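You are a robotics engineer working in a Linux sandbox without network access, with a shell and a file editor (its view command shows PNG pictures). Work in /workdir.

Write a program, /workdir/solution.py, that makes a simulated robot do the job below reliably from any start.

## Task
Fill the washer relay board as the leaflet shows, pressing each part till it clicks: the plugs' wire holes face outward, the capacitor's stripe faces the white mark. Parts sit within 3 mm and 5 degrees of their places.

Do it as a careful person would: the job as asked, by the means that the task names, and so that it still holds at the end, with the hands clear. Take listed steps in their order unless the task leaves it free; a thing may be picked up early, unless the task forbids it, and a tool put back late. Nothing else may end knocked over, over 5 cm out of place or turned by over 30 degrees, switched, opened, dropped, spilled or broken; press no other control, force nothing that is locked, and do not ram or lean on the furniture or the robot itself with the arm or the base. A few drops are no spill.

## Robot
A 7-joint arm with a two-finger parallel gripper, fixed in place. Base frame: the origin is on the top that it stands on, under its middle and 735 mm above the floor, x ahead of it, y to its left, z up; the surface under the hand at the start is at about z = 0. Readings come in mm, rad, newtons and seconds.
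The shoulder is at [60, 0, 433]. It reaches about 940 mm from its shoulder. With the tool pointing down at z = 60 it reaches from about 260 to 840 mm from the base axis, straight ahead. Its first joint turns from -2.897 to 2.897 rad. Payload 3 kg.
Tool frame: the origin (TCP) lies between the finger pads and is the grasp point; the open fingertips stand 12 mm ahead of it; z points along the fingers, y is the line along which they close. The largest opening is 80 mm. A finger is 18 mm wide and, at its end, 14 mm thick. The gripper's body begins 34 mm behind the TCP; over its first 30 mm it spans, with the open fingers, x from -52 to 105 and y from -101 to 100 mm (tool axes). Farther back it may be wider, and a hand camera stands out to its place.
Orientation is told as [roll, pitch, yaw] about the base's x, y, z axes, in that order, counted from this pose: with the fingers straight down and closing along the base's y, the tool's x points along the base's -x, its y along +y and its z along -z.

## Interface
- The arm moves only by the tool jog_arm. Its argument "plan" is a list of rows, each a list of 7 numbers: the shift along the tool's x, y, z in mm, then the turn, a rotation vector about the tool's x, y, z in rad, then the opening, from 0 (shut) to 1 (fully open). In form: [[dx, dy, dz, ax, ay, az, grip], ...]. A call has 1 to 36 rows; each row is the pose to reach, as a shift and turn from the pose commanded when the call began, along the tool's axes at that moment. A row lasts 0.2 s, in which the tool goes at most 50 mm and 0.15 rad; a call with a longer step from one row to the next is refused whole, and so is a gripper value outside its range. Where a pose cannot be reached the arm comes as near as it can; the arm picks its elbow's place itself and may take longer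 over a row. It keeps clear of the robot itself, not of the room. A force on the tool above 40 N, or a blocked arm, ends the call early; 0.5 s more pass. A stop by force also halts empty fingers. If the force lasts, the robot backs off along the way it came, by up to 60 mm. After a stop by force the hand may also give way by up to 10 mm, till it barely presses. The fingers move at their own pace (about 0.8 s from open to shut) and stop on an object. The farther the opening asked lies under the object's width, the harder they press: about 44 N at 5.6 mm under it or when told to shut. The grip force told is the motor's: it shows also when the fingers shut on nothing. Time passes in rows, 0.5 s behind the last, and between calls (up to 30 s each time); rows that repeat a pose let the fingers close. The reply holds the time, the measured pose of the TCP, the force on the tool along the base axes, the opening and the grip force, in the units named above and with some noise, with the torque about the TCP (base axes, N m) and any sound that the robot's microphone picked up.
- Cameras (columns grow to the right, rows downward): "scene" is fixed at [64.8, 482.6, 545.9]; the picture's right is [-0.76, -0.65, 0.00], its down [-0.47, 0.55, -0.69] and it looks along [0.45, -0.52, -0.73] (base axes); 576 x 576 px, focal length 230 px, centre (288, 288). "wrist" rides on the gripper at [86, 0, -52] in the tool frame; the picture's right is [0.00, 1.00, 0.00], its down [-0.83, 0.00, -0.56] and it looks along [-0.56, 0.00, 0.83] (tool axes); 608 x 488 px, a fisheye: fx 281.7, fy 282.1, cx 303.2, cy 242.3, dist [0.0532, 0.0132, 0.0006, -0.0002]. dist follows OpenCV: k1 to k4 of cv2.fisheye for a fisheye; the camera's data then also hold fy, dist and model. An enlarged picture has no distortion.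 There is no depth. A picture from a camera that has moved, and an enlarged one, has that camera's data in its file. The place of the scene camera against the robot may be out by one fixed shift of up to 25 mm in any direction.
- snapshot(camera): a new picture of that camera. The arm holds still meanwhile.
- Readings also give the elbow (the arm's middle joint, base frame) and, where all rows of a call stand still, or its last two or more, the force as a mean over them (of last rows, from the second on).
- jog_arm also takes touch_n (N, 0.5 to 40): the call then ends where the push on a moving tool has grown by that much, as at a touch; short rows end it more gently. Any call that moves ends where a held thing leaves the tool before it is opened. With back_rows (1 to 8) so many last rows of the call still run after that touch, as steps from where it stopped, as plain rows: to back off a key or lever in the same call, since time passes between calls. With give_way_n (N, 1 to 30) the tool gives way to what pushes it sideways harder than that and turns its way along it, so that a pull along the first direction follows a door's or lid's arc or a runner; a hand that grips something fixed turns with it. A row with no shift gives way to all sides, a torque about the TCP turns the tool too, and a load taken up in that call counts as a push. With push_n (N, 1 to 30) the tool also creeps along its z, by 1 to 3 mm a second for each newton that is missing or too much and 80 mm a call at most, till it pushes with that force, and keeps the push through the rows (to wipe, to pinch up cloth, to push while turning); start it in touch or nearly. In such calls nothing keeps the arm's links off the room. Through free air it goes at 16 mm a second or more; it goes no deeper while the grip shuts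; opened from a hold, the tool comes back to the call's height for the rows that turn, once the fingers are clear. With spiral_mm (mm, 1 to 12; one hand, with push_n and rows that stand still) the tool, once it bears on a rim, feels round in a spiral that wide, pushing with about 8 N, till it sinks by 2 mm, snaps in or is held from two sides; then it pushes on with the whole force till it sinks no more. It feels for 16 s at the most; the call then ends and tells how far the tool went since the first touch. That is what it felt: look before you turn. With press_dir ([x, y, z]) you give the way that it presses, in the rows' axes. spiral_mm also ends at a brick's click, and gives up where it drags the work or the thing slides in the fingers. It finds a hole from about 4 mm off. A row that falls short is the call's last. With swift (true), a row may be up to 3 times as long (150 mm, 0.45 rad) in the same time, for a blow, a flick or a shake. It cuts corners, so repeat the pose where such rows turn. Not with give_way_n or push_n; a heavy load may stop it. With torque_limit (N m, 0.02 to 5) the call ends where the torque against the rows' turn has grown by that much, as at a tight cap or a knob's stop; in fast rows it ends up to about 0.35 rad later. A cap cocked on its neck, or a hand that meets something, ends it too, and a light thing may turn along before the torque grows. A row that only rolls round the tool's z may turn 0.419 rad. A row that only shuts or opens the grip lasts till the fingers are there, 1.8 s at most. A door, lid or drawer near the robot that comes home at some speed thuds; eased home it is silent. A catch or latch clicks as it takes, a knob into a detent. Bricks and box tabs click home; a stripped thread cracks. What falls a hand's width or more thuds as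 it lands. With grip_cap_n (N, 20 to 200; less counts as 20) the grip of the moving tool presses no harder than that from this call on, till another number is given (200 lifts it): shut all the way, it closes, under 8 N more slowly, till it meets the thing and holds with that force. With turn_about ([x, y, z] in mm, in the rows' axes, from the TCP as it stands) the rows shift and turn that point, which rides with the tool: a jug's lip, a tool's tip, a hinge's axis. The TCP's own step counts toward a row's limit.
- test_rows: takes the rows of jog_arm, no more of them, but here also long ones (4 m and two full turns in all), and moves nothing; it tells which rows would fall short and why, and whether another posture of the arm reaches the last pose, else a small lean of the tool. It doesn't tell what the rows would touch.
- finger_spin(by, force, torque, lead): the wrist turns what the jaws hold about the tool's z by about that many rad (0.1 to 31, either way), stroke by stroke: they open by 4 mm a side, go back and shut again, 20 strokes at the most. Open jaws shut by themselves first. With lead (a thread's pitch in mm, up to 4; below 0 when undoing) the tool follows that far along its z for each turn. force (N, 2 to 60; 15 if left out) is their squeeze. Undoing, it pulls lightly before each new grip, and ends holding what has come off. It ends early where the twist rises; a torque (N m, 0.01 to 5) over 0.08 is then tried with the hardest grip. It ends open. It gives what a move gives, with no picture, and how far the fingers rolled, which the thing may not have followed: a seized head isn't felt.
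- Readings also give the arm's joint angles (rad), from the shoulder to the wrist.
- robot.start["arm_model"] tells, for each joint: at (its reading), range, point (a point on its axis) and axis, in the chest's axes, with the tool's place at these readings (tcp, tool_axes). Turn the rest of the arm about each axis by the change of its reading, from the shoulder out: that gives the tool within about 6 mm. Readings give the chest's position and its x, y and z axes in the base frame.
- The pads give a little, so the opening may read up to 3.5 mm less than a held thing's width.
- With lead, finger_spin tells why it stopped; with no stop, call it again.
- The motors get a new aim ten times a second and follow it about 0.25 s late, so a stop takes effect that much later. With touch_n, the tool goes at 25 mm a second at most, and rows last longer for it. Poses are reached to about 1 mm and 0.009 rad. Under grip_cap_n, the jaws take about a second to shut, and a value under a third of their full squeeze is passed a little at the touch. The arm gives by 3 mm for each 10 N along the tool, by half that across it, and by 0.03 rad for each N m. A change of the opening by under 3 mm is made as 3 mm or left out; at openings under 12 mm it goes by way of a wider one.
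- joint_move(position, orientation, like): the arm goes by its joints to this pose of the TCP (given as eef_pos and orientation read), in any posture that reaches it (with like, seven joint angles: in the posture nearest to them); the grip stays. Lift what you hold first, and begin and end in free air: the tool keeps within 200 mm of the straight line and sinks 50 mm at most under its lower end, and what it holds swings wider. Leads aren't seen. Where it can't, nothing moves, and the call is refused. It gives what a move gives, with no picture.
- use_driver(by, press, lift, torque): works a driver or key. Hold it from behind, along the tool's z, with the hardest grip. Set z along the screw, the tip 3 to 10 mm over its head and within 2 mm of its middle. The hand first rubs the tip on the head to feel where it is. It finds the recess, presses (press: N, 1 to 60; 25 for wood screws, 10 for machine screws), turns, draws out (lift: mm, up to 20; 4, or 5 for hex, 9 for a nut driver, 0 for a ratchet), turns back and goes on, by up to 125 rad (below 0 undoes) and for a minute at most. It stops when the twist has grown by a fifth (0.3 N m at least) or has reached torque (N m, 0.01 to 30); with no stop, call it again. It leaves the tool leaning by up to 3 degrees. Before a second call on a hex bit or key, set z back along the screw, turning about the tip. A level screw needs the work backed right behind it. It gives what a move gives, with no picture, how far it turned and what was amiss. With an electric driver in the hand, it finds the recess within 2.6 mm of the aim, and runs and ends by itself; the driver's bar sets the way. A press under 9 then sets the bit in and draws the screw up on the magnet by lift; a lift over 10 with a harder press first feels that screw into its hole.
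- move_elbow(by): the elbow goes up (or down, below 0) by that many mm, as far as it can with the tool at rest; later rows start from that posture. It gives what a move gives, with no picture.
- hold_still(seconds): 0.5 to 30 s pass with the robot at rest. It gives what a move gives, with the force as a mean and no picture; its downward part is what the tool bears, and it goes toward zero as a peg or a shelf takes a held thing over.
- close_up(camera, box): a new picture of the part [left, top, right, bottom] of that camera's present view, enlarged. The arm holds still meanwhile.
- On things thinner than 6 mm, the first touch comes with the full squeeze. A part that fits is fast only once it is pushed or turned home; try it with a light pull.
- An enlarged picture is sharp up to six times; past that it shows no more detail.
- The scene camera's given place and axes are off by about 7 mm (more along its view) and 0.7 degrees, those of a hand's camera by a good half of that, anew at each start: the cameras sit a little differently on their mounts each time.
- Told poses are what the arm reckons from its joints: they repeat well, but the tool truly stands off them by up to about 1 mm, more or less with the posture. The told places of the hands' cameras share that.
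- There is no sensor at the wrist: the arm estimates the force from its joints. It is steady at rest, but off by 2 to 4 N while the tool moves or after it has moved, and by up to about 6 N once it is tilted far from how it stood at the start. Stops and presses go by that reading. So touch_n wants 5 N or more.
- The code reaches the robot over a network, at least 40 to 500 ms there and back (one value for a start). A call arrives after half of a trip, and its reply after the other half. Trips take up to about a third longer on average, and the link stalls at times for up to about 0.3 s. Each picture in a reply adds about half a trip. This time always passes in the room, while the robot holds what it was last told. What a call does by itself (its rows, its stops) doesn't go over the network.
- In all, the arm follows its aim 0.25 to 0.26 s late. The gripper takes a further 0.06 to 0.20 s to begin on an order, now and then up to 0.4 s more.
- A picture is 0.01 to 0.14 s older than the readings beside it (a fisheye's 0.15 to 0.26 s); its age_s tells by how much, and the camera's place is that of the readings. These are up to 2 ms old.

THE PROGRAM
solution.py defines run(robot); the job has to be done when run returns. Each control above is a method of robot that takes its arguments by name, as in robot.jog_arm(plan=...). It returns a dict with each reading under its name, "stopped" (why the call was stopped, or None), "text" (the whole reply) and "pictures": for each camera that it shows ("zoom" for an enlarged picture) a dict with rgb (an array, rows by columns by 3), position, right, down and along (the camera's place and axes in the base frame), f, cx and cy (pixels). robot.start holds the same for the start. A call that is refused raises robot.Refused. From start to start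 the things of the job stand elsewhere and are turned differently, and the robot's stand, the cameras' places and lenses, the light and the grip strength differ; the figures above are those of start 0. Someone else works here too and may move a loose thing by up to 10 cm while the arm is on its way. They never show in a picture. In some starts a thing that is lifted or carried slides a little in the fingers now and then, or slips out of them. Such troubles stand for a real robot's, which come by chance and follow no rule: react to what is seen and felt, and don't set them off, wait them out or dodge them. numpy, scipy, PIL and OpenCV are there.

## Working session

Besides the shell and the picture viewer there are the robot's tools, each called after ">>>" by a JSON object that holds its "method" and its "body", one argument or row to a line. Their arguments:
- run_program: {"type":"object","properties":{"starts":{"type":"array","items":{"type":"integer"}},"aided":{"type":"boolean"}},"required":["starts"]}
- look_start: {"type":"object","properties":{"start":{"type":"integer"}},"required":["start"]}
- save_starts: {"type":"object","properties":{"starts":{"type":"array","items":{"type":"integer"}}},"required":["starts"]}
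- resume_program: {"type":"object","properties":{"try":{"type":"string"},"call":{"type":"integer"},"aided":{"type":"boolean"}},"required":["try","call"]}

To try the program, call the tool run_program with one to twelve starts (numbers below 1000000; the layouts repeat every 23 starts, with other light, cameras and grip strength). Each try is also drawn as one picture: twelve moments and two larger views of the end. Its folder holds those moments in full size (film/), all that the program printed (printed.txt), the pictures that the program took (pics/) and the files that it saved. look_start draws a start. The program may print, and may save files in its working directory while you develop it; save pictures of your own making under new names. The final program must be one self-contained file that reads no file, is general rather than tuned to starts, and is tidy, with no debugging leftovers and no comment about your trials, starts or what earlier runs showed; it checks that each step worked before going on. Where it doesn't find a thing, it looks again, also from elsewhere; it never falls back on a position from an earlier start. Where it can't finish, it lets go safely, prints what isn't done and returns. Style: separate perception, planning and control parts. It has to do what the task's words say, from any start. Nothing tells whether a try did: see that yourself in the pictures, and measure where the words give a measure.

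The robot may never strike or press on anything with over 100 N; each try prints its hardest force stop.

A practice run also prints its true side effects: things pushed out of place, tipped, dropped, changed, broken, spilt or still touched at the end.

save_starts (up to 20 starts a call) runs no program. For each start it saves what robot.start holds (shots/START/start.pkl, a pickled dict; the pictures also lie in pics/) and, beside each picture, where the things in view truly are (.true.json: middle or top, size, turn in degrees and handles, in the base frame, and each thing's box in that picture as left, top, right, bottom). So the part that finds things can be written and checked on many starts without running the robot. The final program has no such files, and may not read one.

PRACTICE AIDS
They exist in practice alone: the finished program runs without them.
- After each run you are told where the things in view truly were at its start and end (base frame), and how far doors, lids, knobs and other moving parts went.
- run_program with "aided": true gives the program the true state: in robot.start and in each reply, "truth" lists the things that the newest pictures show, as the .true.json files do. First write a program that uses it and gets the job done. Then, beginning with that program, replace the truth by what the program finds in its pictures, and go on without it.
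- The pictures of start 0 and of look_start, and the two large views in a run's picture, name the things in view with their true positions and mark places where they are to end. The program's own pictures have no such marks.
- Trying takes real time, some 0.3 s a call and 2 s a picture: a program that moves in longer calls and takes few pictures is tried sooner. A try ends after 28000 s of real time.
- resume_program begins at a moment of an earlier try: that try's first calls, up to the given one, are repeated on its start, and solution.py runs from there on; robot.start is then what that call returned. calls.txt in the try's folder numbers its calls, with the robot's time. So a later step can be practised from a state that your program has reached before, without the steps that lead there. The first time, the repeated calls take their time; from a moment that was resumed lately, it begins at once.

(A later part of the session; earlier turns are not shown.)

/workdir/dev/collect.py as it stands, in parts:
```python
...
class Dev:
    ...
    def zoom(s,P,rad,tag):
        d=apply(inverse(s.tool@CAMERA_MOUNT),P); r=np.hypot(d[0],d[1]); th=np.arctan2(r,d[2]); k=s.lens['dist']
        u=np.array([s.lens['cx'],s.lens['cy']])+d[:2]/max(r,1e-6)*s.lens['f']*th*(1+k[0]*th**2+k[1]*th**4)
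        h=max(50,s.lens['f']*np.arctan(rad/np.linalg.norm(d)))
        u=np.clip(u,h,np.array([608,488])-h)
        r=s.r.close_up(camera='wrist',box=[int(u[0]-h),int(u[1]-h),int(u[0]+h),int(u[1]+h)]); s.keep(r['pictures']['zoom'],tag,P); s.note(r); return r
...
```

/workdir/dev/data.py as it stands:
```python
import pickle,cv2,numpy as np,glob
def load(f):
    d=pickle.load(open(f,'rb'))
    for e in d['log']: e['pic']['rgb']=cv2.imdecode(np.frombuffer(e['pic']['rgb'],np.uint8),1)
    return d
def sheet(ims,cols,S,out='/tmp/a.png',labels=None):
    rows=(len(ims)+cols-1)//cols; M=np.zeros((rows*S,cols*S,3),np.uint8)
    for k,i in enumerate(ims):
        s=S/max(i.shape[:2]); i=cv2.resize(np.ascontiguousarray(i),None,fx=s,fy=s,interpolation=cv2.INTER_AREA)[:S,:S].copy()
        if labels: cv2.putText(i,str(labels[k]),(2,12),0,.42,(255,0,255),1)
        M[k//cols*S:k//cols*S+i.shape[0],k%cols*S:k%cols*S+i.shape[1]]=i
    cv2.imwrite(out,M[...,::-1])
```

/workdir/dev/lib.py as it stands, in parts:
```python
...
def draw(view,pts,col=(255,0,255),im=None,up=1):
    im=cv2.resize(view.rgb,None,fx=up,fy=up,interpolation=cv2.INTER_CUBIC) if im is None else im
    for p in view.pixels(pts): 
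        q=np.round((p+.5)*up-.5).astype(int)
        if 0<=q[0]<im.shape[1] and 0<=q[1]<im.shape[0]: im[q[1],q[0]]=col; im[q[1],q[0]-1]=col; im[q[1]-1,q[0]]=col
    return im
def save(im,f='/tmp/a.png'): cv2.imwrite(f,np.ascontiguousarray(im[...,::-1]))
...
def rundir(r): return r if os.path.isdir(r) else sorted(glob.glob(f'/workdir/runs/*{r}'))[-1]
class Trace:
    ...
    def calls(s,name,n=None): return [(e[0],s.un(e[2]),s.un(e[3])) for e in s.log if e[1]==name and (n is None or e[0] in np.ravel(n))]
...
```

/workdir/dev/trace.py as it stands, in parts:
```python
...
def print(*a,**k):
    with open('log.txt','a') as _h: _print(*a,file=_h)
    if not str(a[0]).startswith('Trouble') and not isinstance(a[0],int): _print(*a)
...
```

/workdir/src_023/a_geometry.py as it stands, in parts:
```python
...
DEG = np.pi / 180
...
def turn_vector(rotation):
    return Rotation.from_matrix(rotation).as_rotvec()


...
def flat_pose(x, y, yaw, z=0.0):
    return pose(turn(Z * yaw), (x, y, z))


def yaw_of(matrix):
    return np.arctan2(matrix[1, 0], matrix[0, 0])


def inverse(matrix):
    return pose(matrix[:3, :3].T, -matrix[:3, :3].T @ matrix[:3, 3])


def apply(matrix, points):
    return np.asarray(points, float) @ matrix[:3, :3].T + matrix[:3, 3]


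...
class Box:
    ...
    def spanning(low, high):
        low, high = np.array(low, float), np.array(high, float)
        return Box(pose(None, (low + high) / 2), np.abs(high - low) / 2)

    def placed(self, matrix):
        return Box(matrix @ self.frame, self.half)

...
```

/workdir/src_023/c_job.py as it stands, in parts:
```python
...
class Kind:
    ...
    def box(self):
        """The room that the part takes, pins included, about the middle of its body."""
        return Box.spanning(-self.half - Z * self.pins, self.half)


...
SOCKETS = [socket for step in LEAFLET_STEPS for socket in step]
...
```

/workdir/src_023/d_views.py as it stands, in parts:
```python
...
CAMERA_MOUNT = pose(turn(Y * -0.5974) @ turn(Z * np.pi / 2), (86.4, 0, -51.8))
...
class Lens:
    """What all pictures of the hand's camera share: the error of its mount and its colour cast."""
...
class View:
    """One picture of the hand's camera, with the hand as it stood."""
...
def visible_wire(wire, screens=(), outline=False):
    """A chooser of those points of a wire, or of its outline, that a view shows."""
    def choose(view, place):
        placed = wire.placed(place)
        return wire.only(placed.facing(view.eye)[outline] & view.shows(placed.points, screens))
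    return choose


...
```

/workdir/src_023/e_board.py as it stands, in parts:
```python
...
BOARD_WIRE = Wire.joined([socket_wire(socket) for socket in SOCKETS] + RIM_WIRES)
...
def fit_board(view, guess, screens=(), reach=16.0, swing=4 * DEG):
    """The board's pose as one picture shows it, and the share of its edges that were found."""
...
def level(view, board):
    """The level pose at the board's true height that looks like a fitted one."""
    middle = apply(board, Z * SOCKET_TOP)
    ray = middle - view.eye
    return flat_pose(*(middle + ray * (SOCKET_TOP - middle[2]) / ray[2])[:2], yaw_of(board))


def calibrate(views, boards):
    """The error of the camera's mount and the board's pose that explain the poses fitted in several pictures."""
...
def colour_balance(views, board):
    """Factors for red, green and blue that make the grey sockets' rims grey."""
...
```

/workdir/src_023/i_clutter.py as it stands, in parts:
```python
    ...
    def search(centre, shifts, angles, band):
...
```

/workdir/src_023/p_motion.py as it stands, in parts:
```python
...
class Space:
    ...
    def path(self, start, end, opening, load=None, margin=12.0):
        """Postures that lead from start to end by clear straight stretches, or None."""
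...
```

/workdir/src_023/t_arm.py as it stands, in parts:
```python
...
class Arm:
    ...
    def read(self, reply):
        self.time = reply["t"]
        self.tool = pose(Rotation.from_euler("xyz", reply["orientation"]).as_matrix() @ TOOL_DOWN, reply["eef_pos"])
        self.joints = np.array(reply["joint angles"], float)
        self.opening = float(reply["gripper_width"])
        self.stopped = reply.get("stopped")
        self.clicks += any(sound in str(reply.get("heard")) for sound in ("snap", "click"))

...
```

View /workdir/runs/023_start299/film.png

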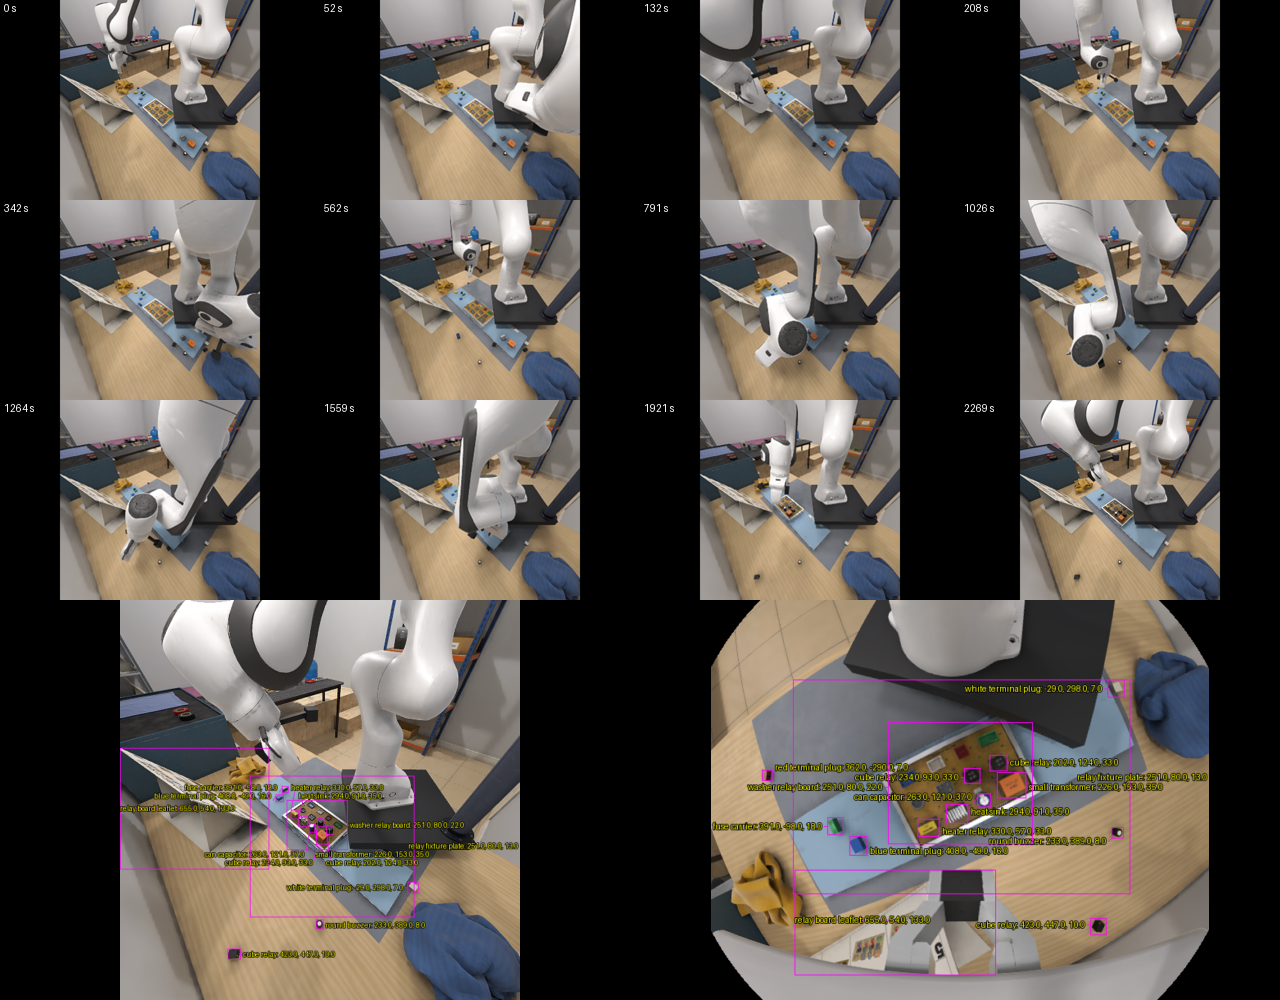

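View /workdir/runs/023_start300/film.png

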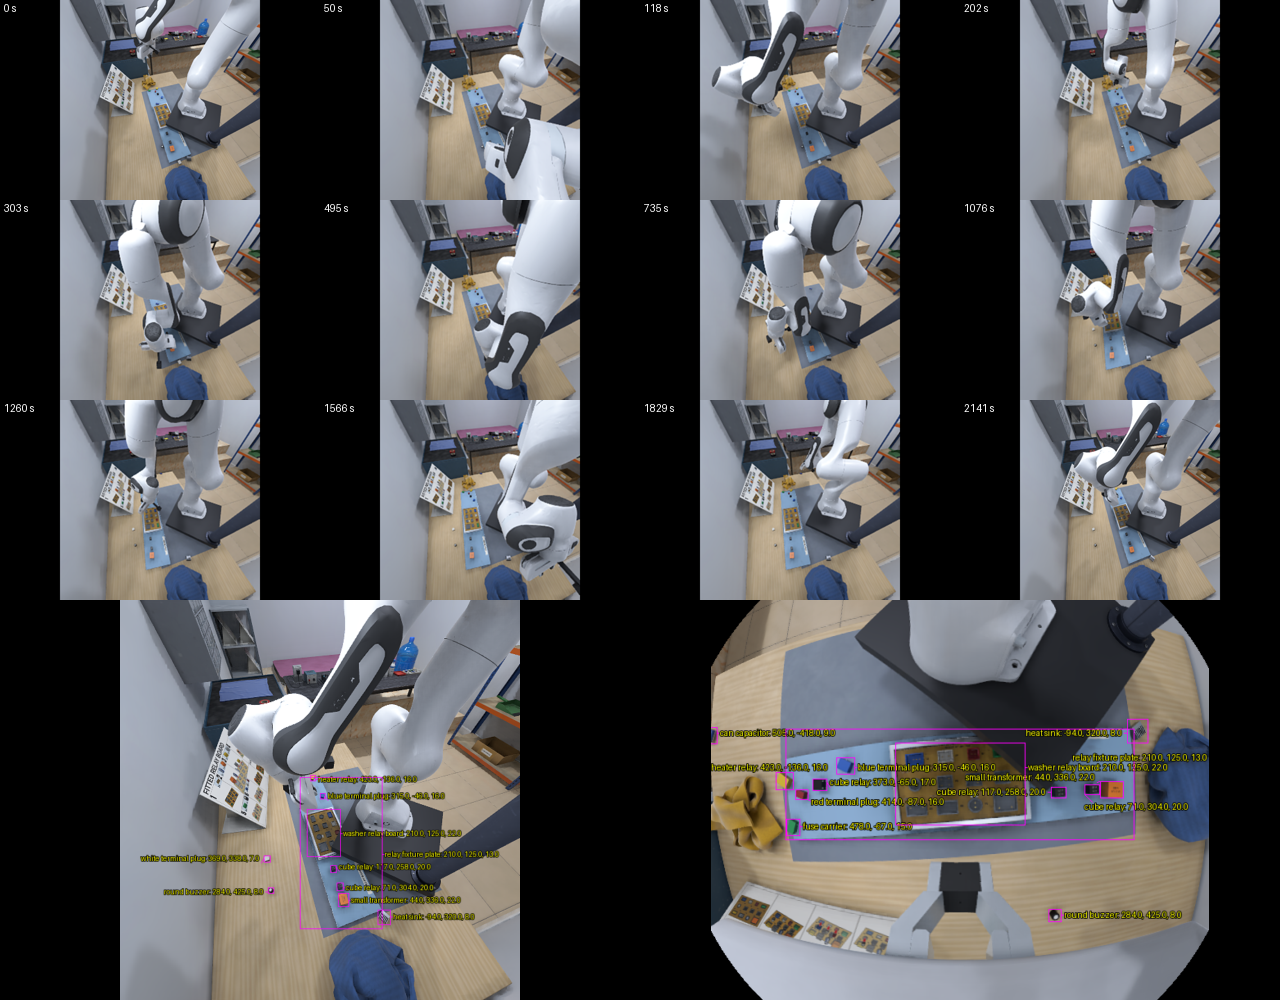

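```bash
cd /workdir && head -5 runs/023_start299/calls.txt | cut -c1-400; grep -n -i "left the tool" runs/023_start299/calls.txt runs/023_start300/calls.txt | cut -c1-500; cat dev/m1.py; cat dev/layouts.py; grep -h -B0 "left the tool" runs/02[012]_*/log.txt | grep -v Trouble | cut -c1-150
```

```text
1 2.6 s jog_arm
2 4.3 s joint_move
3 5.5 s hold_still
4 5.5 s snapshot
5 7.8 s close_up
exec(open('/workdir/dev/lib.py').read())
def topmap(S,boards=(),sc=0.55,pts=()):
    W,Hh=int(1300*sc),int(760*sc); im=np.full((Hh,W,3),235,np.uint8)
    toh=inverse(S.home)
    def px(P): 
        q=apply(toh,P); return np.round(np.stack([(q[...,0]+650)*sc,(420-q[...,1])*sc],-1)).astype(np.int32)
    ys,xs=np.mgrid[:Hh,:W]; P=apply(S.home,np.stack([xs/sc-650,420-ys/sc,0*xs],-1))
    h=np.max([(S.heaps.distance(P+Z*z)<0)*(z+3) for z in range(0,170,12)],0); im[h>0]=np.stack([255-h,200-h,60+0*h],-1)[h>0].clip(0,255)
    def poly(b,c,t=1): cv2.polylines(im,[cv2.convexHull(px(b.corners()))],True,c,t)
    for b in S.furniture[:2]: poly(b,(0,0,0))
    poly(STAND,(90,90,90),2); poly(PEDESTAL,(90,90,90)); poly(COLUMN,(150,150,150))
    poly(PLATE.placed(S.home),(0,0,255)); poly(FRAME.placed(S.home),(0,0,255))
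    for B in boards: poly(PLATE.placed(B),(0,160,0)); poly(FRAME.placed(B),(0,160,0))
    for p in S.parts: poly(p.box,(255,0,0))
    for p in pts: cv2.circle(im,tuple(map(int,px(p))),3,(255,0,255),-1)
    return im
if __name__=='__main__' and len(sys.argv)>1 and 'm1' in sys.argv[0]:
    ims=[]
    for k in map(int,sys.argv[1:]):
        im=topmap(scene_of(k)); cv2.putText(im,str(k),(5,20),0,.7,(0,0,0),2); ims.append(im)
    save(np.vstack([np.hstack(ims[i:i+2]) for i in range(0,len(ims),2)]))
LAY={(393.0, 18.0): ([244.0, 81.0], -45.0, 0), (398.0, -52.0): ([244.0, 81.0], -45.0, 0), (313.0, 40.0): ([209, 117], -45, 1), (311.0, -55.0): ([209, 117], -45, 1), (220.0, -134.0): ([293.0, -32.0], -135.0, 2), (166.0, -145.0): ([293.0, -32.0], -135.0, 2), (381.0, 22.0): ([244.0, 81.0], -45.0, 3), (349.0, -40.0): ([244.0, 81.0], -45.0, 3), (372.0, -453.0): ([230, -115], -90, 4), (307.0, -334.0): ([230, -115], -90, 4), (249.0, -300.0): ([230, -115], -90, 5), (268.0, -243.0): ([230, -115], -90, 5), (460.0, -10.0): ([209.0, 117.0], -45.0, 6), (351.0, 65.0): ([209.0, 117.0], -45.0, 6), (278.0, -284.0): ([230.0, -115.0], -90.0, 7), (167.0, -294.0): ([230.0, -115.0], -90.0, 7), (153.0, -304.0): ([230.0, -115.0], -90.0, 8), (159.0, -266.0): ([230.0, -115.0], -90.0, 8), (198.0, -303.0): ([230.0, -115.0], -90.0, 9), (132.0, -295.0): ([230.0, -115.0], -90.0, 9), (330.0, -565.0): ([230.0, -215.0], -90.0, 10), (170.0, -399.0): ([230.0, -215.0], -90.0, 10), (275.0, -249.0): ([230.0, -115.0], -90.0, 11), (177.0, -287.0): ([230.0, -115.0], -90.0, 11), (163.0, -172.0): ([230.0, -15.0], -90.0, 12), (308.0, -289.0): ([230.0, -15.0], -90.0, 12), (261.0, -153.0): ([230, -15], -90, 13), (261.0, -187.0): ([230, -15], -90, 13), (285.0, -244.0): ([230.0, -115.0], -90.0, 14), (151.0, -265.0): ([230.0, -115.0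], -90.0, 14), (309.0, -439.0): ([230.0, -215.0], -90.0, 15), (268.0, -353.0): ([230.0, -215.0], -90.0, 15), (308.0, -543.0): ([230.0, -215.0], -90.0, 16), (324.0, -494.0): ([230.0, -215.0], -90.0, 16), (166.0, -307.0): ([230.0, -115.0], -90.0, 17), (260.0, -247.0): ([230.0, -115.0], -90.0, 17), (283.0, 242.0): ([230.0, 385.0], -90.0, 18), (158.0, 248.0): ([230.0, 385.0], -90.0, 18), (325.0, -445.0): ([230.0, -115.0], -90.0, 19), (237.0, -298.0): ([230.0, -115.0], -90.0, 19), (273.0, -81.0): ([230.0, 85.0], -90.0, 20), (167.0, -77.0): ([230.0, 85.0], -90.0, 20), (331.0, 81.0): ([173.0, 152.0], -45.0, 21), (253.0, 45.0): ([173.0, 152.0], -45.0, 21), (244.0, -3.0): ([230.0, 185.0], -90.0, 22), (168.0, 53.0): ([230.0, 185.0], -90.0, 22)}
691     joint_move {} [213.4, -290.3, 70.3] F [1.0, 0.2, -0.8] w 0.0 the held thing left the tool  
--
910     joint_move {} [366.8, 21.8, 82.3] F [1.1, 2.4, -0.6] w 0.0 the held thing left the tool  
--
281     jog_arm {} [260.6, 173.7, 63.3] F [0.2, 1.0, -1.8] w 0.0 stopped in row 3: the held thing left the tool  
--
866     joint_move {} [439.5, -8.9, 70.2] F [-1.1, 0.7, 0.4] w 0.0 the held thing left the tool  
--
596     joint_move {} [406.9, 216.6, 43.5] F [-1.3, -1.4, 1.8] w 0.0 the held thing left the tool  
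--
524     joint_move {} [241.7, -125.1, 84.4] F [0.7, -1.1, -1.2] w 0.0 the held thing left the tool  
--
570     joint_move {} [244.9, -99.5, 66.9] F [0.6, -0.5, -0.9] w 0.0 the held thing left the tool  
--
1002     joint_move {} [346.8, -70.8, 76.4] F [0.3, 0.8, 0.0] w 0.0 the held thing left the tool  
--
447     joint_move {} [341.6, 9.0, 75.8] F [1.0, -0.7, 0.4] w 0.0 the held thing left the tool  
--
386     joint_move {} [436.6, 21.5, 44.7] F [-0.8, -0.6, 0.2] w 0.0 the held thing left the tool  
--
422     joint_move {} [439.6, -8.6, 74.4] F [1.5, 0.5, 0.1] w 0.0 the held thing left the tool  
--
1026     joint_move {} [233.6, -268.9, 63.9] F [1.0, 0.0, 1.1] w 0.0 the held thing left the tool  
--
241     joint_move {} [238.7, 712.9, 63.8] F [-0.3, 0.7, -1.8] w 0.0 the held thing left the tool  
--
396     joint_move {} [29.4, 411.7, 63.1] F [2.3, 0.3, -0.3] w 0.0 the held thing left the tool  
--
705     joint_move {} [302.0, -206.4, 68.5] F [1.8, -3.4, 0.5] w 0.0 the held thing left the tool  
--
302     jog_arm {} [338.1, 331.2, 46.1] F [-1.1, 1.1, -3.3] w 0.0 stopped in row 4: the held thing left the tool  
--
540     joint_move {} [190.6, 508.7, 53.5] F [-3.4, 2.2, -0.8] w 0.0 the held thing left the tool  
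--
580     joint_move {} [171.4, 480.7, 50.5] F [-4.0, 2.2, 0.5] w 0.0 the held thing left the tool  
--
662     joint_move {} [178.9, 384.2, 52.6] F [-1.2, -0.3, -1.2] w 0.0 the held thing left the tool  
--
224     joint_move {} [330.3, -38.6, 56.2] F [0.5, 0.3, 1.0] w 0.0 the held thing left the tool  
--
456     jog_arm {'touch_n': 10.0} [377.9, -212.6, 42.3] F [2.5, 0.3, 0.7] w 0.0 stopped in row 4: the held thing left the tool  
--
429     jog_arm {} [239.4, 172.8, 51.0] F [0.4, -2.1, -0.5] w 9.0 stopped in row 3: the held thing left the tool  
--
476     jog_arm {'touch_n': 10.0} [440.6, 17.9, 31.5] F [0.2, -0.8, 1.1] w 0.0 stopped in row 6: the held thing left the tool  
--
742     joint_move {} [353.0, -69.2, 94.6] F [-1.4, -0.8, 0.0] w 0.0 the held thing left the tool  
--
472     joint_move {} [264.5, -118.9, 86.5] F [-0.2, 1.0, 0.2] w 0.0 the held thing left the tool  
```

```bash
cd /workdir && cat > dev/t_drops.py <<'E'
exec(open('/workdir/dev/lib.py').read())
import re
for r in sorted(glob.glob('/workdir/runs/02[0-9]_start*/log.txt')):
    L=open(r).read().splitlines(); calls={int(l.split()[0]):float(l.split()[1]) for l in open(r[:-7]+'calls.txt')}
    for i,l in enumerate(L):
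        if 'left the tool' in l and not l.startswith('Trouble'):
            n=int(l.split()[0]); P=np.array(eval(re.search(r'\[[^\]]*\]',l).group()))
            pm=[x for x in L[:i] if 'plan_move ==' in x and 'NONE' not in x][-1]; kind=re.search(r'== \S+ (.*?) (FIT|SET)',pm).group(1)
            rl=[x for x in L[:i] if ' relocate ' in x][-1]
            nx=[x for x in L[i:] if f'inspect {kind}' in x and 'LOST' not in x]
            Q=np.array(list(map(float,re.search(r'\(([^)]*)\)',nx[0]).group(1).split()))) if nx else np.zeros(3)
            print(r[14:26],n,l.split()[1],kind,P,'->',Q,'dist %.0f'%np.linalg.norm((P-Q)[:2]),'since',n-int(rl.split()[0]),'dt %.1f'%(calls[n]-calls[n-1]))
E
python3 dev/t_drops.py; python3 - <<'E'
import numpy as np,collections
for r in ('023_start299','023_start300','023_start306'):
    L=[l.split() for l in open(f'/workdir/runs/{r}/calls.txt')]
    t=np.array([float(l[1]) for l in L]); d=np.diff(t); k=np.array([l[3] for l in L[1:]])
    prev=np.array([l[3] for l in L[:-1]])
    m=(k=='joint_move')&(prev=='joint_move')
    print(r,np.percentile(d[m],[0,10,50,90,100]))
E
```

```text
020_start215 691 joint_move cube relay [ 213.4 -290.3   70.3] -> [ 230.5 -301.9   19.4] dist 21 since 5 dt 3.3
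020_start215 910 joint_move buzzer [366.8  21.8  82.3] -> [380.6  50.    8. ] dist 31 since 5 dt 2.2
020_start218 281 jog_arm transformer [260.6 173.7  63.3] -> [259.4 174.9  23.4] dist 2 since 4 dt 1.5
020_start218 866 joint_move red plug [439.5  -8.9  70.2] -> [ 409.1 -126.8    6.5] dist 122 since 16 dt 1.8
020_start229 596 joint_move fuse carrier [406.9 216.6  43.5] -> [367.6 224.7   5.4] dist 40 since 7 dt 1.7
021_start245 524 joint_move cube relay [ 241.7 -125.1   84.4] -> [249.3 -49.1  20.7] dist 76 since 6 dt 1.6
021_start245 570 joint_move cube relay [244.9 -99.5  66.9] -> [248.5 -73.1  20.6] dist 27 since 5 dt 1.7
021_start245 1002 joint_move white plug [346.8 -70.8  76.4] -> [353.7 -95.2   9.3] dist 25 since 5 dt 2.8
021_start246 447 joint_move cube relay [341.6   9.   75.8] -> [350.8  15.7  10.7] dist 11 since 5 dt 2.7
021_start247 386 joint_move heat sink [436.6  21.5  44.7] -> [438.7  19.7   8. ] dist 3 since 5 dt 1.3
021_start247 422 joint_move heat sink [439.6  -8.6  74.4] -> [377.5 -19.1  14. ] dist 63 since 8 dt 1.7
021_start247 1026 joint_move red plug [ 233.6 -268.9   63.9] -> [ 240.8 -256.3   15.5] dist 15 since 6 dt 2.1
021_start248 241 joint_move transformer [238.7 712.9  63.8] -> [236.  711.4  23.1] dist 3 since 5 dt 0.6
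021_start248 396 joint_move cube relay [ 29.4 411.7  63.1] -> [-10.5 522.8   7.5] dist 118 since 8 dt 1.9
021_start250 705 joint_move blue plug [ 302.  -206.4   68.5] -> [ 312.7 -205.5   15.5] dist 11 since 5 dt 2.7
021_start251 302 jog_arm capacitor [338.1 331.2  46.1] -> [337.6 327.6   9.4] dist 4 since 4 dt 1.9
021_start251 540 joint_move heat sink [190.6 508.7  53.5] -> [193.9 508.   17.8] dist 3 since 5 dt 1.3
021_start251 580 joint_move heat sink [171.4 480.7  50.5] -> [168.3 450.2  17.2] dist 31 since 7 dt 2.1
021_start251 662 joint_move heat sink [178.9 384.2  52.6] -> [186.8 397.6  17. ] dist 16 since 5 dt 2.3
022_start254 224 joint_move capacitor [330.3 -38.6  56.2] -> [364.3  44.7  18. ] dist 90 since 5 dt 1.4
022_start254 456 jog_arm heater relay [ 377.9 -212.6   42.3] -> [ 411.9 -188.     7.2] dist 42 since 10 dt 1.3
022_start261 429 jog_arm heat sink [239.4 172.8  51. ] -> [240.4 174.5  17. ] dist 2 since 4 dt 1.3
022_start261 476 jog_arm heat sink [440.6  17.9  31.5] -> [437.9  20.    8. ] dist 3 since 9 dt 1.9
022_start261 742 joint_move cube relay [353.  -69.2  94.6] -> [378.5 -54.6  11.5] dist 29 since 5 dt 2.0
022_start263 472 joint_move cube relay [ 264.5 -118.9   86.5] -> [295.2 -69.1  16.4] dist 59 since 6 dt 1.7
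023_start299 [1.  1.6 1.8 2.1 3. ]
023_start300 [0.9 1.5 1.8 2.1 3.4]
023_start306 [1.1 1.6 1.8 2.1 2.9]
```

```bash
cd /workdir && python3 - <<'E'
import json,glob,numpy as np
for r in ('023_start299','023_start300'):
    print(r)
    fs=sorted(glob.glob(f'runs/{r}/pics/*.json'),key=lambda f:int(f.split('/')[-1].split('_')[0]))
    print(len(fs), fs[-1], list(json.load(open(fs[-1])).keys()))
E
tail -3 runs/023_start299/calls.txt; cat runs/023_start300/printed.txt | head
```

```text
023_start299
248 runs/023_start299/pics/1332_zoom.json ['position', 'right', 'down', 'along', 'f', 'cx', 'cy', 'age_s']
023_start300
345 runs/023_start300/pics/1198_zoom.json ['position', 'right', 'down', 'along', 'f', 'cx', 'cy', 'age_s']
1266 2264.0 s close_up
1267 2266.8 s joint_move
1268 2268.6 s joint_move
Trouble: the white plug isn't as it was.
Trouble: the heat sink isn't as it was.
Trouble: the capacitor didn't come up.
Trouble: the arm didn't get there (the held thing left the tool; the commanded pose is now the measured one).
Trouble: there is no way to take the capacitor.
Trouble: there is no way to take the capacitor.
Trouble: there is no way to take the capacitor.
Trouble: there is no way to take the capacitor.
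Trouble: there is no way to take the capacitor.
Trouble: there is no way to take the capacitor.
```

```bash
cd /workdir && python3 - <<'E'
import json,glob,numpy as np,cv2
r='023_start305'
fs=sorted(glob.glob(f'runs/{r}/pics/*zoom.json'),key=lambda f:int(f.split('/')[-1].split('_')[0]))
rows=[]
for f in fs[-75:]:
    j=json.load(open(f)); print(f.split('/')[-1][:4],np.round(j['position']).astype(int),np.round(j['along'],2),round(j['f']),end=' | ')
E
```

```text
1081 [329 178 129] [-0.49 -0.28 -0.83] 428 | 1085 [254 447 124] [-0.48 -0.28 -0.83] 1092 | 1093 [370 224 249] [-0.31 -0.18 -0.93] 537 | 1096 [206 427 184] [-0.08 -0.07 -0.99] 1399 | 1102 [ 86 326 139] [ 0.58  0.49 -0.66] 1407 | 1107 [253 447 105] [-0.49 -0.28 -0.82] 1113 | 1115 [329 177 130] [-0.48 -0.28 -0.83] 1079 | 1116 [328 177 130] [-0.48 -0.28 -0.83] 430 | 1120 [254 447 122] [-0.49 -0.28 -0.83] 1083 | 1129 [370 224 249] [-0.31 -0.18 -0.93] 536 | 1132 [207 426 185] [-0.08 -0.07 -0.99] 1410 | 1138 [ 86 327 139] [ 0.58  0.49 -0.66] 1397 | 1143 [253 447 105] [-0.49 -0.28 -0.83] 1112 | 1151 [329 176 130] [-0.49 -0.28 -0.83] 1089 | 1152 [329 176 130] [-0.49 -0.28 -0.83] 430 | 1156 [255 446 124] [-0.49 -0.28 -0.83] 1097 | 1164 [370 224 249] [-0.31 -0.18 -0.93] 536 | 1167 [206 427 185] [-0.08 -0.07 -0.99] 1409 | 1173 [ 86 326 139] [ 0.58  0.48 -0.66] 1399 | 1178 [254 447 105] [-0.49 -0.28 -0.83] 1113 | 1182 [370 224 249] [-0.31 -0.18 -0.93] 536 | 1185 [206 428 184] [-0.08 -0.07 -0.99] 1399 | 1188 [239 301 139] [-0.38  0.65 -0.66] 1397 | 1192 [179 404 380] [-0.07  0.   -1.  ] 432 | 1193 [179 404 380] [-0.07  0.   -1.  ] 1412 | 1194 [179 404 380] [-0.07  0.   -1.  ] 1324 | 1195 [179 404 380] [-0.07  0.   -1.  ] 1595 | 1196 [179 404 380] [-0.07  0.   -1.  ] 1334 | 1197 [179 404 380] [-0.07  0.   -1.  ] 1580 | 1198 [179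 404 380] [-0.07  0.   -1.  ] 1612 | 1199 [179 404 380] [-0.07  0.   -1.  ] 1632 | 1200 [179 404 380] [-0.07  0.   -1.  ] 1418 | 1203 [175 294 185] [-0.08  0.07 -0.99] 1412 | 1209 [241 392 139] [-0.58 -0.48 -0.66] 1399 | 1214 [227 353 105] [-0.5  -0.25 -0.83] 1120 | 1218 [370 224 249] [-0.31 -0.18 -0.93] 535 | 1221 [183 302 184] [-0.1   0.04 -0.99] 1399 | 1227 [ 57 237 139] [ 0.58  0.49 -0.66] 1397 | 1233 [208 417 138] [-0.38 -0.65 -0.66] 1409 | 1238 [227 352 104] [-0.5  -0.25 -0.83] 1119 | 1246 [329 177 130] [-0.49 -0.28 -0.83] 1078 | 1247 [329 177 130] [-0.49 -0.28 -0.83] 430 | 1251 [255 447 121] [-0.49 -0.28 -0.83] 1066 | 1261 [370 224 249] [-0.31 -0.18 -0.93] 535 | 1264 [206 427 185] [-0.08 -0.07 -0.99] 1399 | 1270 [ 87 328 139] [ 0.58  0.49 -0.65] 1407 | 1275 [255 447 105] [-0.5  -0.27 -0.83] 1120 | 1283 [328 177 130] [-0.48 -0.28 -0.83] 1088 | 1284 [328 177 130] [-0.48 -0.28 -0.83] 430 | 1288 [255 448 123] [-0.49 -0.28 -0.83] 1084 | 1296 [369 225 249] [-0.31 -0.18 -0.93] 535 | 1299 [206 427 185] [-0.08 -0.07 -0.99] 1410 | 1305 [ 86 326 138] [ 0.58  0.48 -0.66] 1399 | 1310 [253 447 106] [-0.49 -0.27 -0.83] 1121 | 1318 [329 178 130] [-0.49 -0.28 -0.83] 1078 | 1319 [329 178 130] [-0.49 -0.28 -0.83] 430 | 1323 [255 447 124] [-0.49 -0.28 -0.83] 1099 | 1332 [370 225 249] [-0.31 -0.18 -0.93] 535 | 1335 [207 427 185] [-0.08 -0.07 -0.99] 1399 | 1341 [ 88 327 138] [ 0.58  0.48 -0.66] 1409 | 1346 [253 448 106] [-0.48 -0.29 -0.83] 1122 | 1354 [329 178 130] [-0.49 -0.28 -0.83] 1079 | 1355 [329 178 130] [-0.49 -0.28 -0.83] 430 | 1368 [ 365 -148   91] [ 0.24 -0.51 -0.83] 1091 | 1375 [ 308 -198  110] [ 0.24 -0.5  -0.83] 1066 | 1383 [ 328 -244  173] [ 0.05 -0.09 -0.99] 1409 | 1389 [ 406 -381  127] [-0.38  0.65 -0.65] 1399 | 1393 [ 393 -372   44] [-0.39  0.81 -0.43] 1009 | 1404 [ 346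 -285  156] [-0.02 -0.22 -0.98] 1085 | 1413 [ 340 -309  176] [ 0.02  0.11 -0.99] 1412 | 1419 [ 368 -154  130] [-0.13 -0.74 -0.66] 1399 | 1423 [ 357 -186   97] [-0.06 -0.56 -0.83] 1112 | 1431 [307 215 130] [-0.49 -0.28 -0.83] 1084 | 1432 [307 215 130] [-0.49 -0.28 -0.83] 430 | 1454 [329  40 228] [-0.41  0.32 -0.86] 536 | 
```

```bash
cd /workdir && python3 - <<'E'
import cv2,numpy as np
r='runs/023_start305/pics/'
ims=[cv2.resize(cv2.imread(r+f'{n}_zoom.png'),(500,500)) for n in (1116,1355,1432,1115,1178,1214)]
cv2.imwrite('/tmp/a.png',np.vstack([np.hstack(ims[:3]),np.hstack(ims[3:])]))
E
```

```text
(no output)
```

View /tmp/a.png

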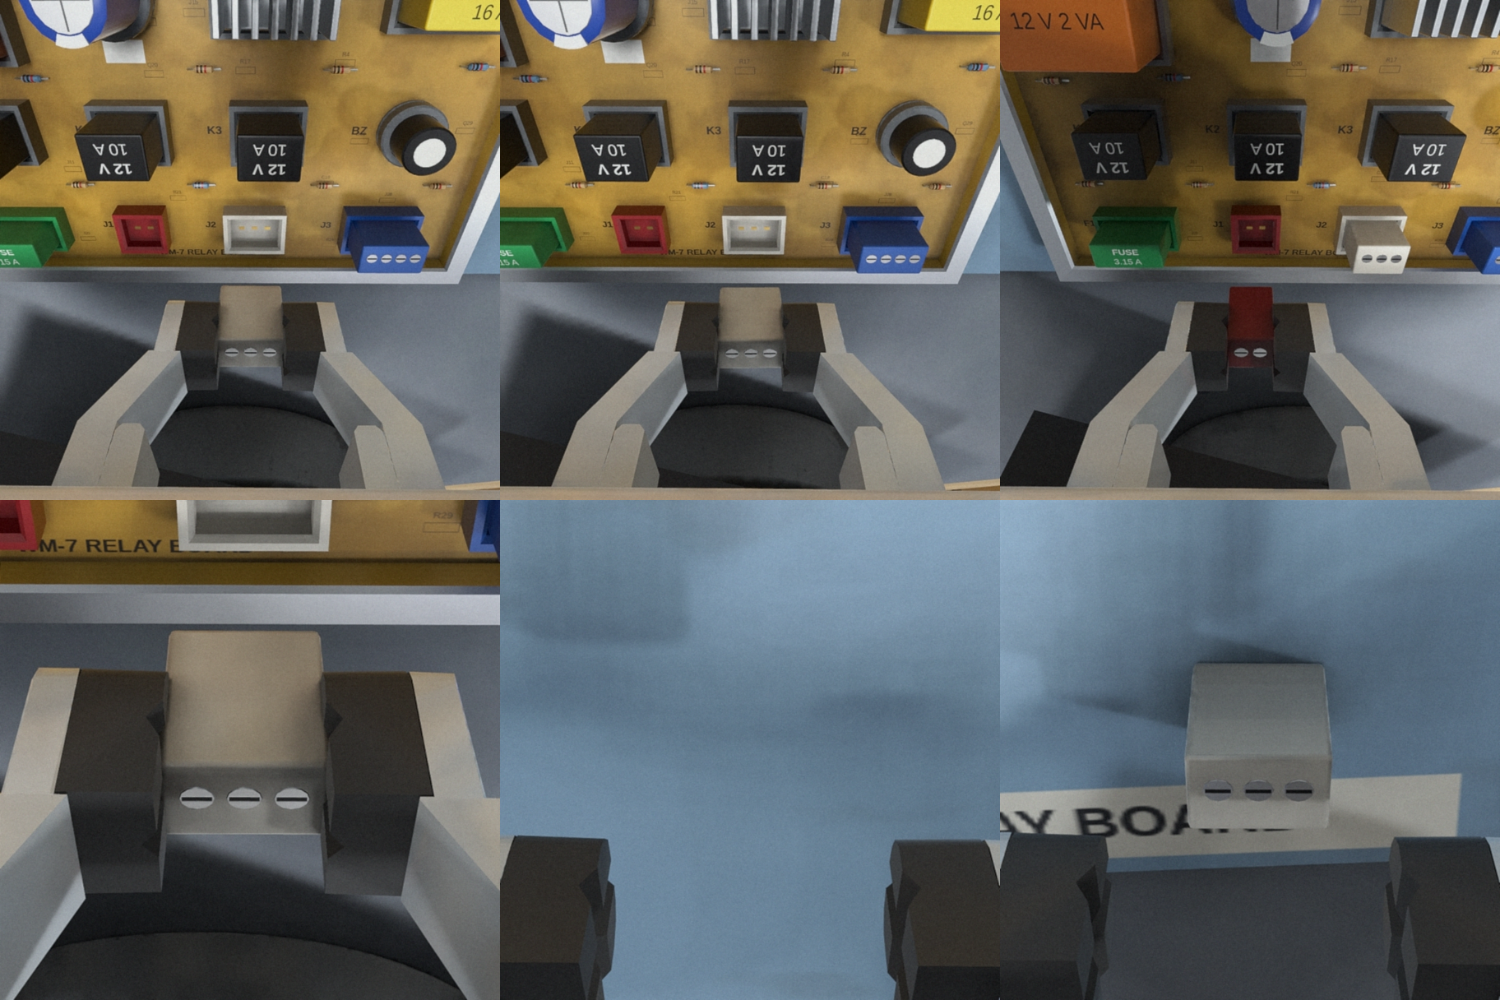

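```bash
cd /workdir && cat >> dev/lib.py <<'E'
def pic_view(run,n,lens,opening=80):
    f=glob.glob(f'{rundir(run)}/pics/{n:03d}_*.json')[0]; j=json.load(open(f)); j['rgb']=cv2.imread(f[:-5]+'.png')[...,::-1].copy()
    v=View(j,lens,None,opening); v.tool=v.told@inverse(CAMERA_MOUNT); v.n=n; return v
def pic_numbers(run): return sorted(int(os.path.basename(f).split('_')[0]) for f in glob.glob(rundir(run)+'/pics/*.json') if 'true' not in f)
def recalibrate(run,B):
    lens=Lens(); vs=[v for v in (pic_view(run,n,lens) for n in pic_numbers(run)[1:16]) if v.bend is None and 225<np.linalg.norm(v.eye-B[:3,3]-Z*27)<310]
    lens.error,B=calibrate(vs,[fit_board(v,B)[0] for v in vs]); lens.balance=colour_balance(vs,B); return lens,B
E
cat > dev/t_j2.py <<'E'
exec(open('/workdir/dev/lib.py').read())
run='023_start305'
lens,B0=recalibrate(run,flat_pose(209,117,-45*DEG)); print(lens.error,B0[:3,3],yaw_of(B0)/DEG)
fitted=lambda B:[s.kind.box.placed(B@s.seat) for s in SOCKETS[:10]]
ims=[]
for nb,n in ((1093,1116),(1129,1152),(1261,1284),(1332,1355)):
    v=pic_view(run,nb,lens); G=flat_pose(251,128,-60*DEG)
    best=max((fit_board(v,g,fitted(g),24,4.8*DEG) for g in [flat_pose(x,y,a*DEG) for x,y,a in ((260,160,-60),(260,160,-55),(250,140,-65))]),key=lambda r:r[1])
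    B=level(v,best[0]); print(nb,best[1],B[:3,3],yaw_of(B)/DEG)
    w=pic_view(run,n,lens,17)
    load=[Box.spanning((-10,-10,-6),(10,10,20)).placed(w.tool)]
    wire=visible_wire(BOARD_WIRE,fitted(B)+load,outline=True)(w,B)
    F,a=fit_board(w,B,fitted(B)+load,4,0); E=inverse(B)@F; print('  ',n,len(wire.points),a,E[:3,3],turn_vector(E[:3,:3])/DEG)
    im=draw(w,apply(B,wire.points),(255,0,0)); im=draw(w,apply(F,visible_wire(BOARD_WIRE,fitted(B)+load)(w,F).points),(0,255,0),im); ims.append(im)
save(np.vstack([np.hstack(ims[:2]),np.hstack(ims[2:])]))
E
python3 dev/t_j2.py
```

```text
[-0.1    3.506 -1.712  0.002  0.001 -0.003] [209.625 116.924   0.   ] -45.30698014060858
1093 0.41866684100829715 [279.798 171.869   0.   ] -60.06429205556811
   1116 392 0.43790917292609866 [-0.701  0.403  1.856] [0.435 1.905 0.642]
1129 0.41474686080579454 [279.751 171.454   0.   ] -59.9164665656719
   1152 392 0.4257943381710848 [-1.091  0.753  1.847] [0.453 1.723 0.6  ]
1261 0.4088605325964433 [279.341 171.872   0.   ] -59.8089384367445
   1284 390 0.41843599330695513 [-0.509  0.541  1.889] [0.324 1.896 0.398]
1332 0.4316023680153265 [279.755 171.614   0.   ] -59.92978243198019
   1355 392 0.43097300615117196 [-1.137  0.454  1.752] [0.366 1.916 0.486]
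```

View /tmp/a.png

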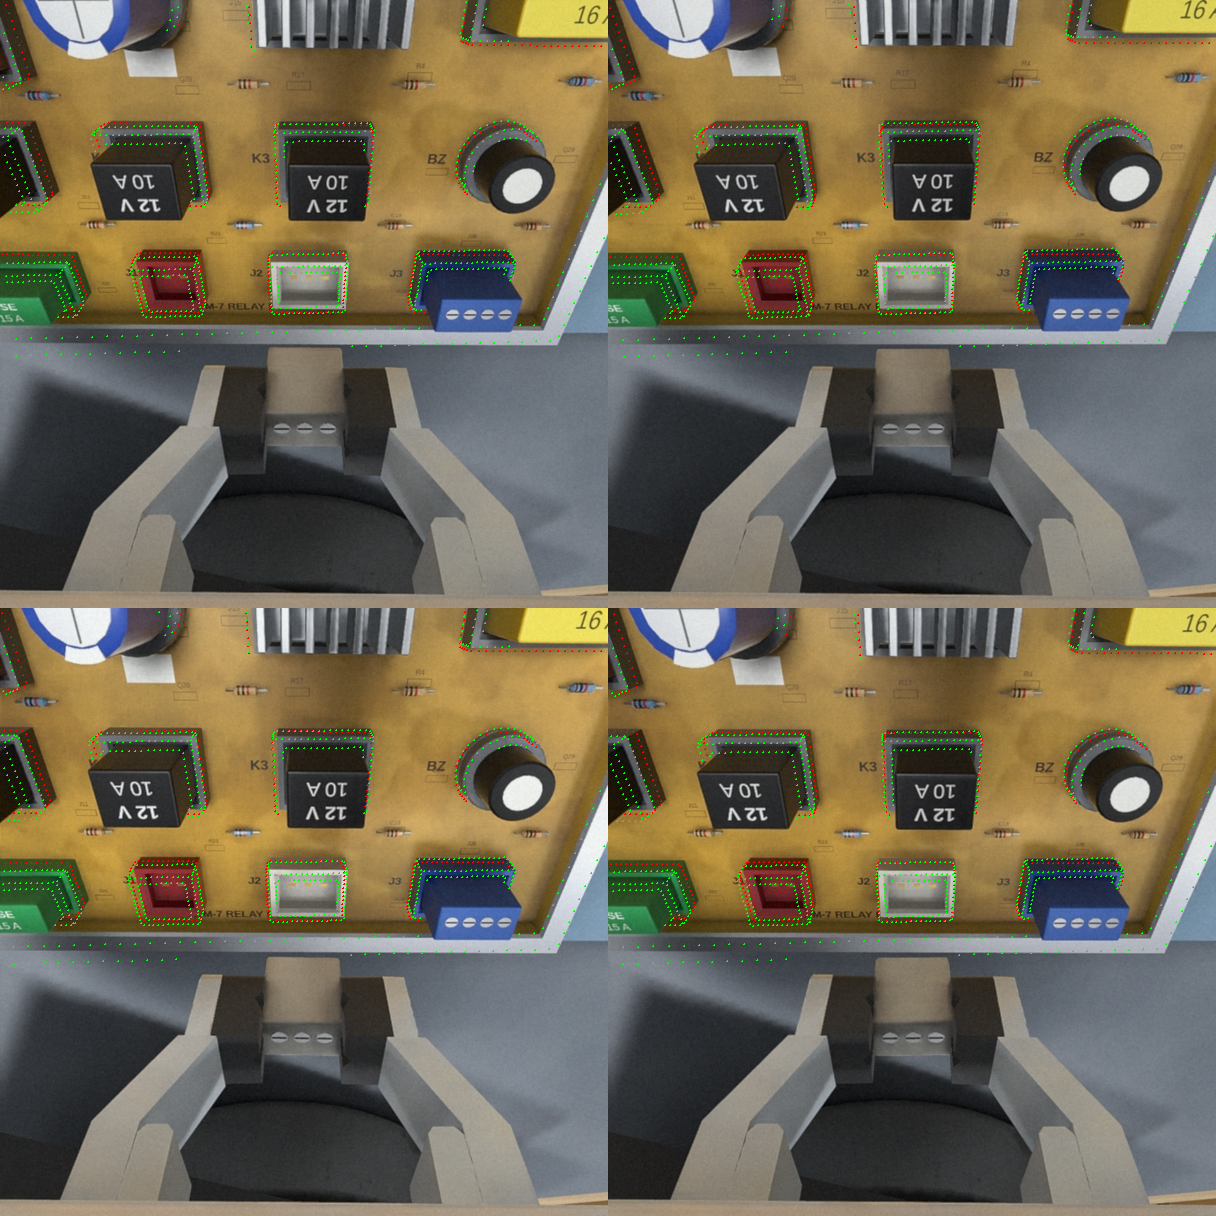

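```bash
cd /workdir && for r in runs/02[012]_*; do echo -n "${r:5} "; grep -h "fit_board" $r/log.txt | awk '{printf "%s ", $3}'; echo; done | cut -c1-190
```

```text
020_start207 0.65 0.71 0.73 0.72 0.70 0.72 0.71 0.72 0.71 0.72 0.70 0.72 0.72 0.71 0.72 0.67 0.70 0.73 0.72 0.73 0.74 0.72 0.79 0.71 0.74 0.68 0.49 0.56 
020_start208 0.64 0.71 0.69 0.69 0.71 0.70 0.70 0.68 0.69 0.71 0.72 0.70 0.72 0.74 0.73 0.75 0.77 0.78 0.76 0.67 
020_start209 0.65 0.70 0.72 0.73 0.69 0.71 0.73 0.71 0.70 0.72 0.72 0.70 0.73 0.75 0.69 0.77 0.72 0.76 0.81 0.47 
020_start210 0.62 0.72 0.72 0.73 0.70 0.71 0.70 0.70 0.70 0.70 0.70 0.69 0.74 0.69 0.72 0.70 0.71 0.51 0.72 0.75 0.76 0.76 0.74 0.75 0.75 0.50 0.71 0.49 
020_start211 0.65 0.70 0.68 0.66 0.66 0.72 0.69 0.70 0.72 0.70 0.73 0.76 0.71 0.74 0.74 0.67 0.77 
020_start213 0.66 0.72 0.72 0.71 0.69 0.69 0.72 0.70 0.72 0.71 0.72 0.73 0.75 0.76 0.48 0.75 0.79 0.73 0.77 0.78 0.70 
020_start215 0.65 0.71 0.72 0.73 0.71 0.70 0.70 0.71 0.69 0.69 0.71 0.70 0.69 0.73 0.76 0.74 0.73 0.53 0.77 0.74 0.72 0.76 
020_start216 0.63 0.69 0.66 0.67 0.67 0.67 0.70 0.72 0.67 0.69 0.69 0.72 0.72 0.76 0.69 0.69 0.74 
020_start217 0.68 0.71 0.72 0.72 0.70 0.68 0.70 0.69 0.71 0.68 0.72 0.71 0.74 0.78 0.71 0.77 0.79 
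020_start218 0.64 0.69 0.68 0.68 0.68 0.69 0.69 0.66 0.72 0.70 0.70 0.71 0.74 0.67 0.75 0.70 0.67 0.74 0.50 0.72 0.48 0.72 
020_start219 0.66 0.73 0.69 0.72 0.68 0.71 0.72 0.70 0.70 0.72 0.73 0.72 0.70 0.68 0.68 0.74 0.73 
020_start229 0.66 0.68 0.69 0.70 0.69 0.72 0.66 0.72 0.71 0.69 0.73 0.74 0.50 0.66 0.80 0.49 0.75 0.47 0.76 0.66 
021_start230 0.64 0.67 0.66 0.64 0.65 0.66 0.66 0.66 0.67 0.67 0.68 0.66 0.63 0.69 0.69 0.69 0.47 0.73 0.73 0.69 0.74 0.71 0.74 0.77 0.41 0.72 0.48 0.34 0.68 0.50 
021_start235 0.65 0.70 0.70 0.71 0.68 0.71 0.74 0.69 0.70 0.73 0.71 0.71 0.74 0.71 0.77 0.74 0.70 0.75 
021_start237 0.64 0.71 0.69 0.72 0.70 0.72 0.72 0.70 0.73 0.70 0.74 0.76 0.74 0.51 0.79 0.77 0.71 0.76 
021_start243 0.63 0.72 0.70 0.70 0.67 0.72 0.68 0.70 0.70 0.71 0.72 0.76 0.71 0.78 0.68 0.73 0.76 
021_start244 0.64 0.71 0.72 0.72 0.71 0.70 0.72 0.72 0.73 0.71 0.71 0.75 0.73 0.72 0.76 0.76 0.51 0.68 0.77 
021_start245 0.69 0.71 0.71 0.71 0.70 0.69 0.67 0.68 0.70 0.73 0.41 0.70 0.44 0.69 0.71 0.73 0.74 0.72 0.77 0.73 0.43 0.70 0.78 0.77 
021_start246 0.70 0.72 0.70 0.71 0.71 0.71 0.66 0.70 0.73 0.74 0.72 0.73 0.76 0.75 0.79 0.75 0.77 0.79 
021_start247 0.67 0.72 0.73 0.73 0.70 0.73 0.67 0.70 0.73 0.74 0.73 0.70 0.72 0.73 0.74 0.75 0.74 0.76 0.71 0.76 0.55 0.77 0.72 
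021_start248 0.71 0.70 0.73 0.71 0.68 0.69 0.67 0.75 0.73 0.74 0.73 0.72 0.70 0.75 0.73 0.80 0.69 0.75 0.78 
021_start249 0.64 0.72 0.71 0.72 0.69 0.73 0.71 0.70 0.72 0.71 0.76 0.75 0.74 0.78 0.75 0.71 0.78 
021_start250 0.62 0.67 0.67 0.68 0.66 0.74 0.68 0.71 0.71 0.68 0.73 0.74 0.81 0.73 0.45 0.63 0.47 0.73 0.77 0.76 0.48 
021_start251 0.67 0.68 0.71 0.67 0.71 0.68 0.68 0.71 0.71 0.69 0.71 0.72 0.67 0.70 0.70 0.71 0.70 0.70 0.72 0.76 0.73 0.71 0.71 0.76 0.48 0.54 0.50 0.51 0.52 0.53 0.45 0.49 0.48 0.51 0.46 0.
022_start253 0.65 0.72 0.72 0.72 0.70 0.71 0.72 0.71 0.71 0.72 0.70 0.73 0.73 0.73 0.64 0.74 0.77 0.73 0.75 0.69 0.76 0.77 0.17 0.17 0.15 0.67 0.74 0.76 
022_start254 0.65 0.69 0.69 0.68 0.70 0.70 0.69 0.70 0.71 0.74 0.70 0.66 0.71 0.69 0.75 0.77 0.71 0.77 0.74 0.76 0.77 0.72 
022_start255 0.64 0.72 0.73 0.72 0.67 0.70 0.71 0.70 0.67 0.70 0.73 0.74 0.74 0.75 0.74 0.75 0.78 0.70 0.76 0.78 0.65 
022_start256 0.65 0.72 0.71 0.72 0.70 0.71 0.71 0.71 0.70 0.70 0.69 0.69 0.69 0.70 0.70 0.73 0.68 0.72 0.68 0.69 0.71 0.68 0.76 0.72 0.70 0.77 0.68 0.75 0.73 0.52 0.70 
022_start257 0.65 0.72 0.73 0.73 0.71 0.70 0.71 0.69 0.71 0.69 0.74 0.71 0.72 0.73 0.78 0.68 0.72 
022_start259 0.66 0.71 0.73 0.71 0.72 0.70 0.72 0.74 0.68 0.71 0.68 0.71 0.74 0.71 0.80 0.75 0.76 0.77 0.78 0.71 
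022_start261 0.67 0.71 0.72 0.73 0.69 0.71 0.71 0.68 0.70 0.70 0.71 0.72 0.73 0.71 0.76 0.71 0.75 0.73 0.79 0.75 0.65 0.73 
022_start262 0.64 0.70 0.71 0.70 0.66 0.70 0.72 0.74 0.71 0.71 0.73 0.72 0.75 0.76 0.75 0.77 0.72 0.71 0.75 
022_start263 0.69 0.67 0.68 0.66 0.64 0.69 0.71 0.71 0.70 0.71 0.72 0.73 0.72 0.73 0.72 0.71 0.77 0.72 0.76 0.78 
022_start274 0.68 0.65 0.65 0.64 0.66 0.64 0.67 0.67 0.66 0.67 0.72 0.51 0.70 0.73 0.72 0.68 0.75 0.73 0.75 0.69 0.74 0.78 0.45 0.63 0.68 0.69 0.65 
022_start275 0.69 0.69 0.68 0.68 0.70 0.72 0.69 0.72 0.71 0.73 0.73 0.74 0.68 0.79 0.51 0.75 0.76 0.78 0.37 0.64 
022_start297 0.68 0.69 0.67 0.66 0.70 0.66 0.69 0.70 0.69 0.69 0.72 0.54 0.70 0.74 0.76 0.74 0.73 0.73 0.74 0.74 0.76 0.78 0.50 0.50 0.70 0.52 0.65 
```

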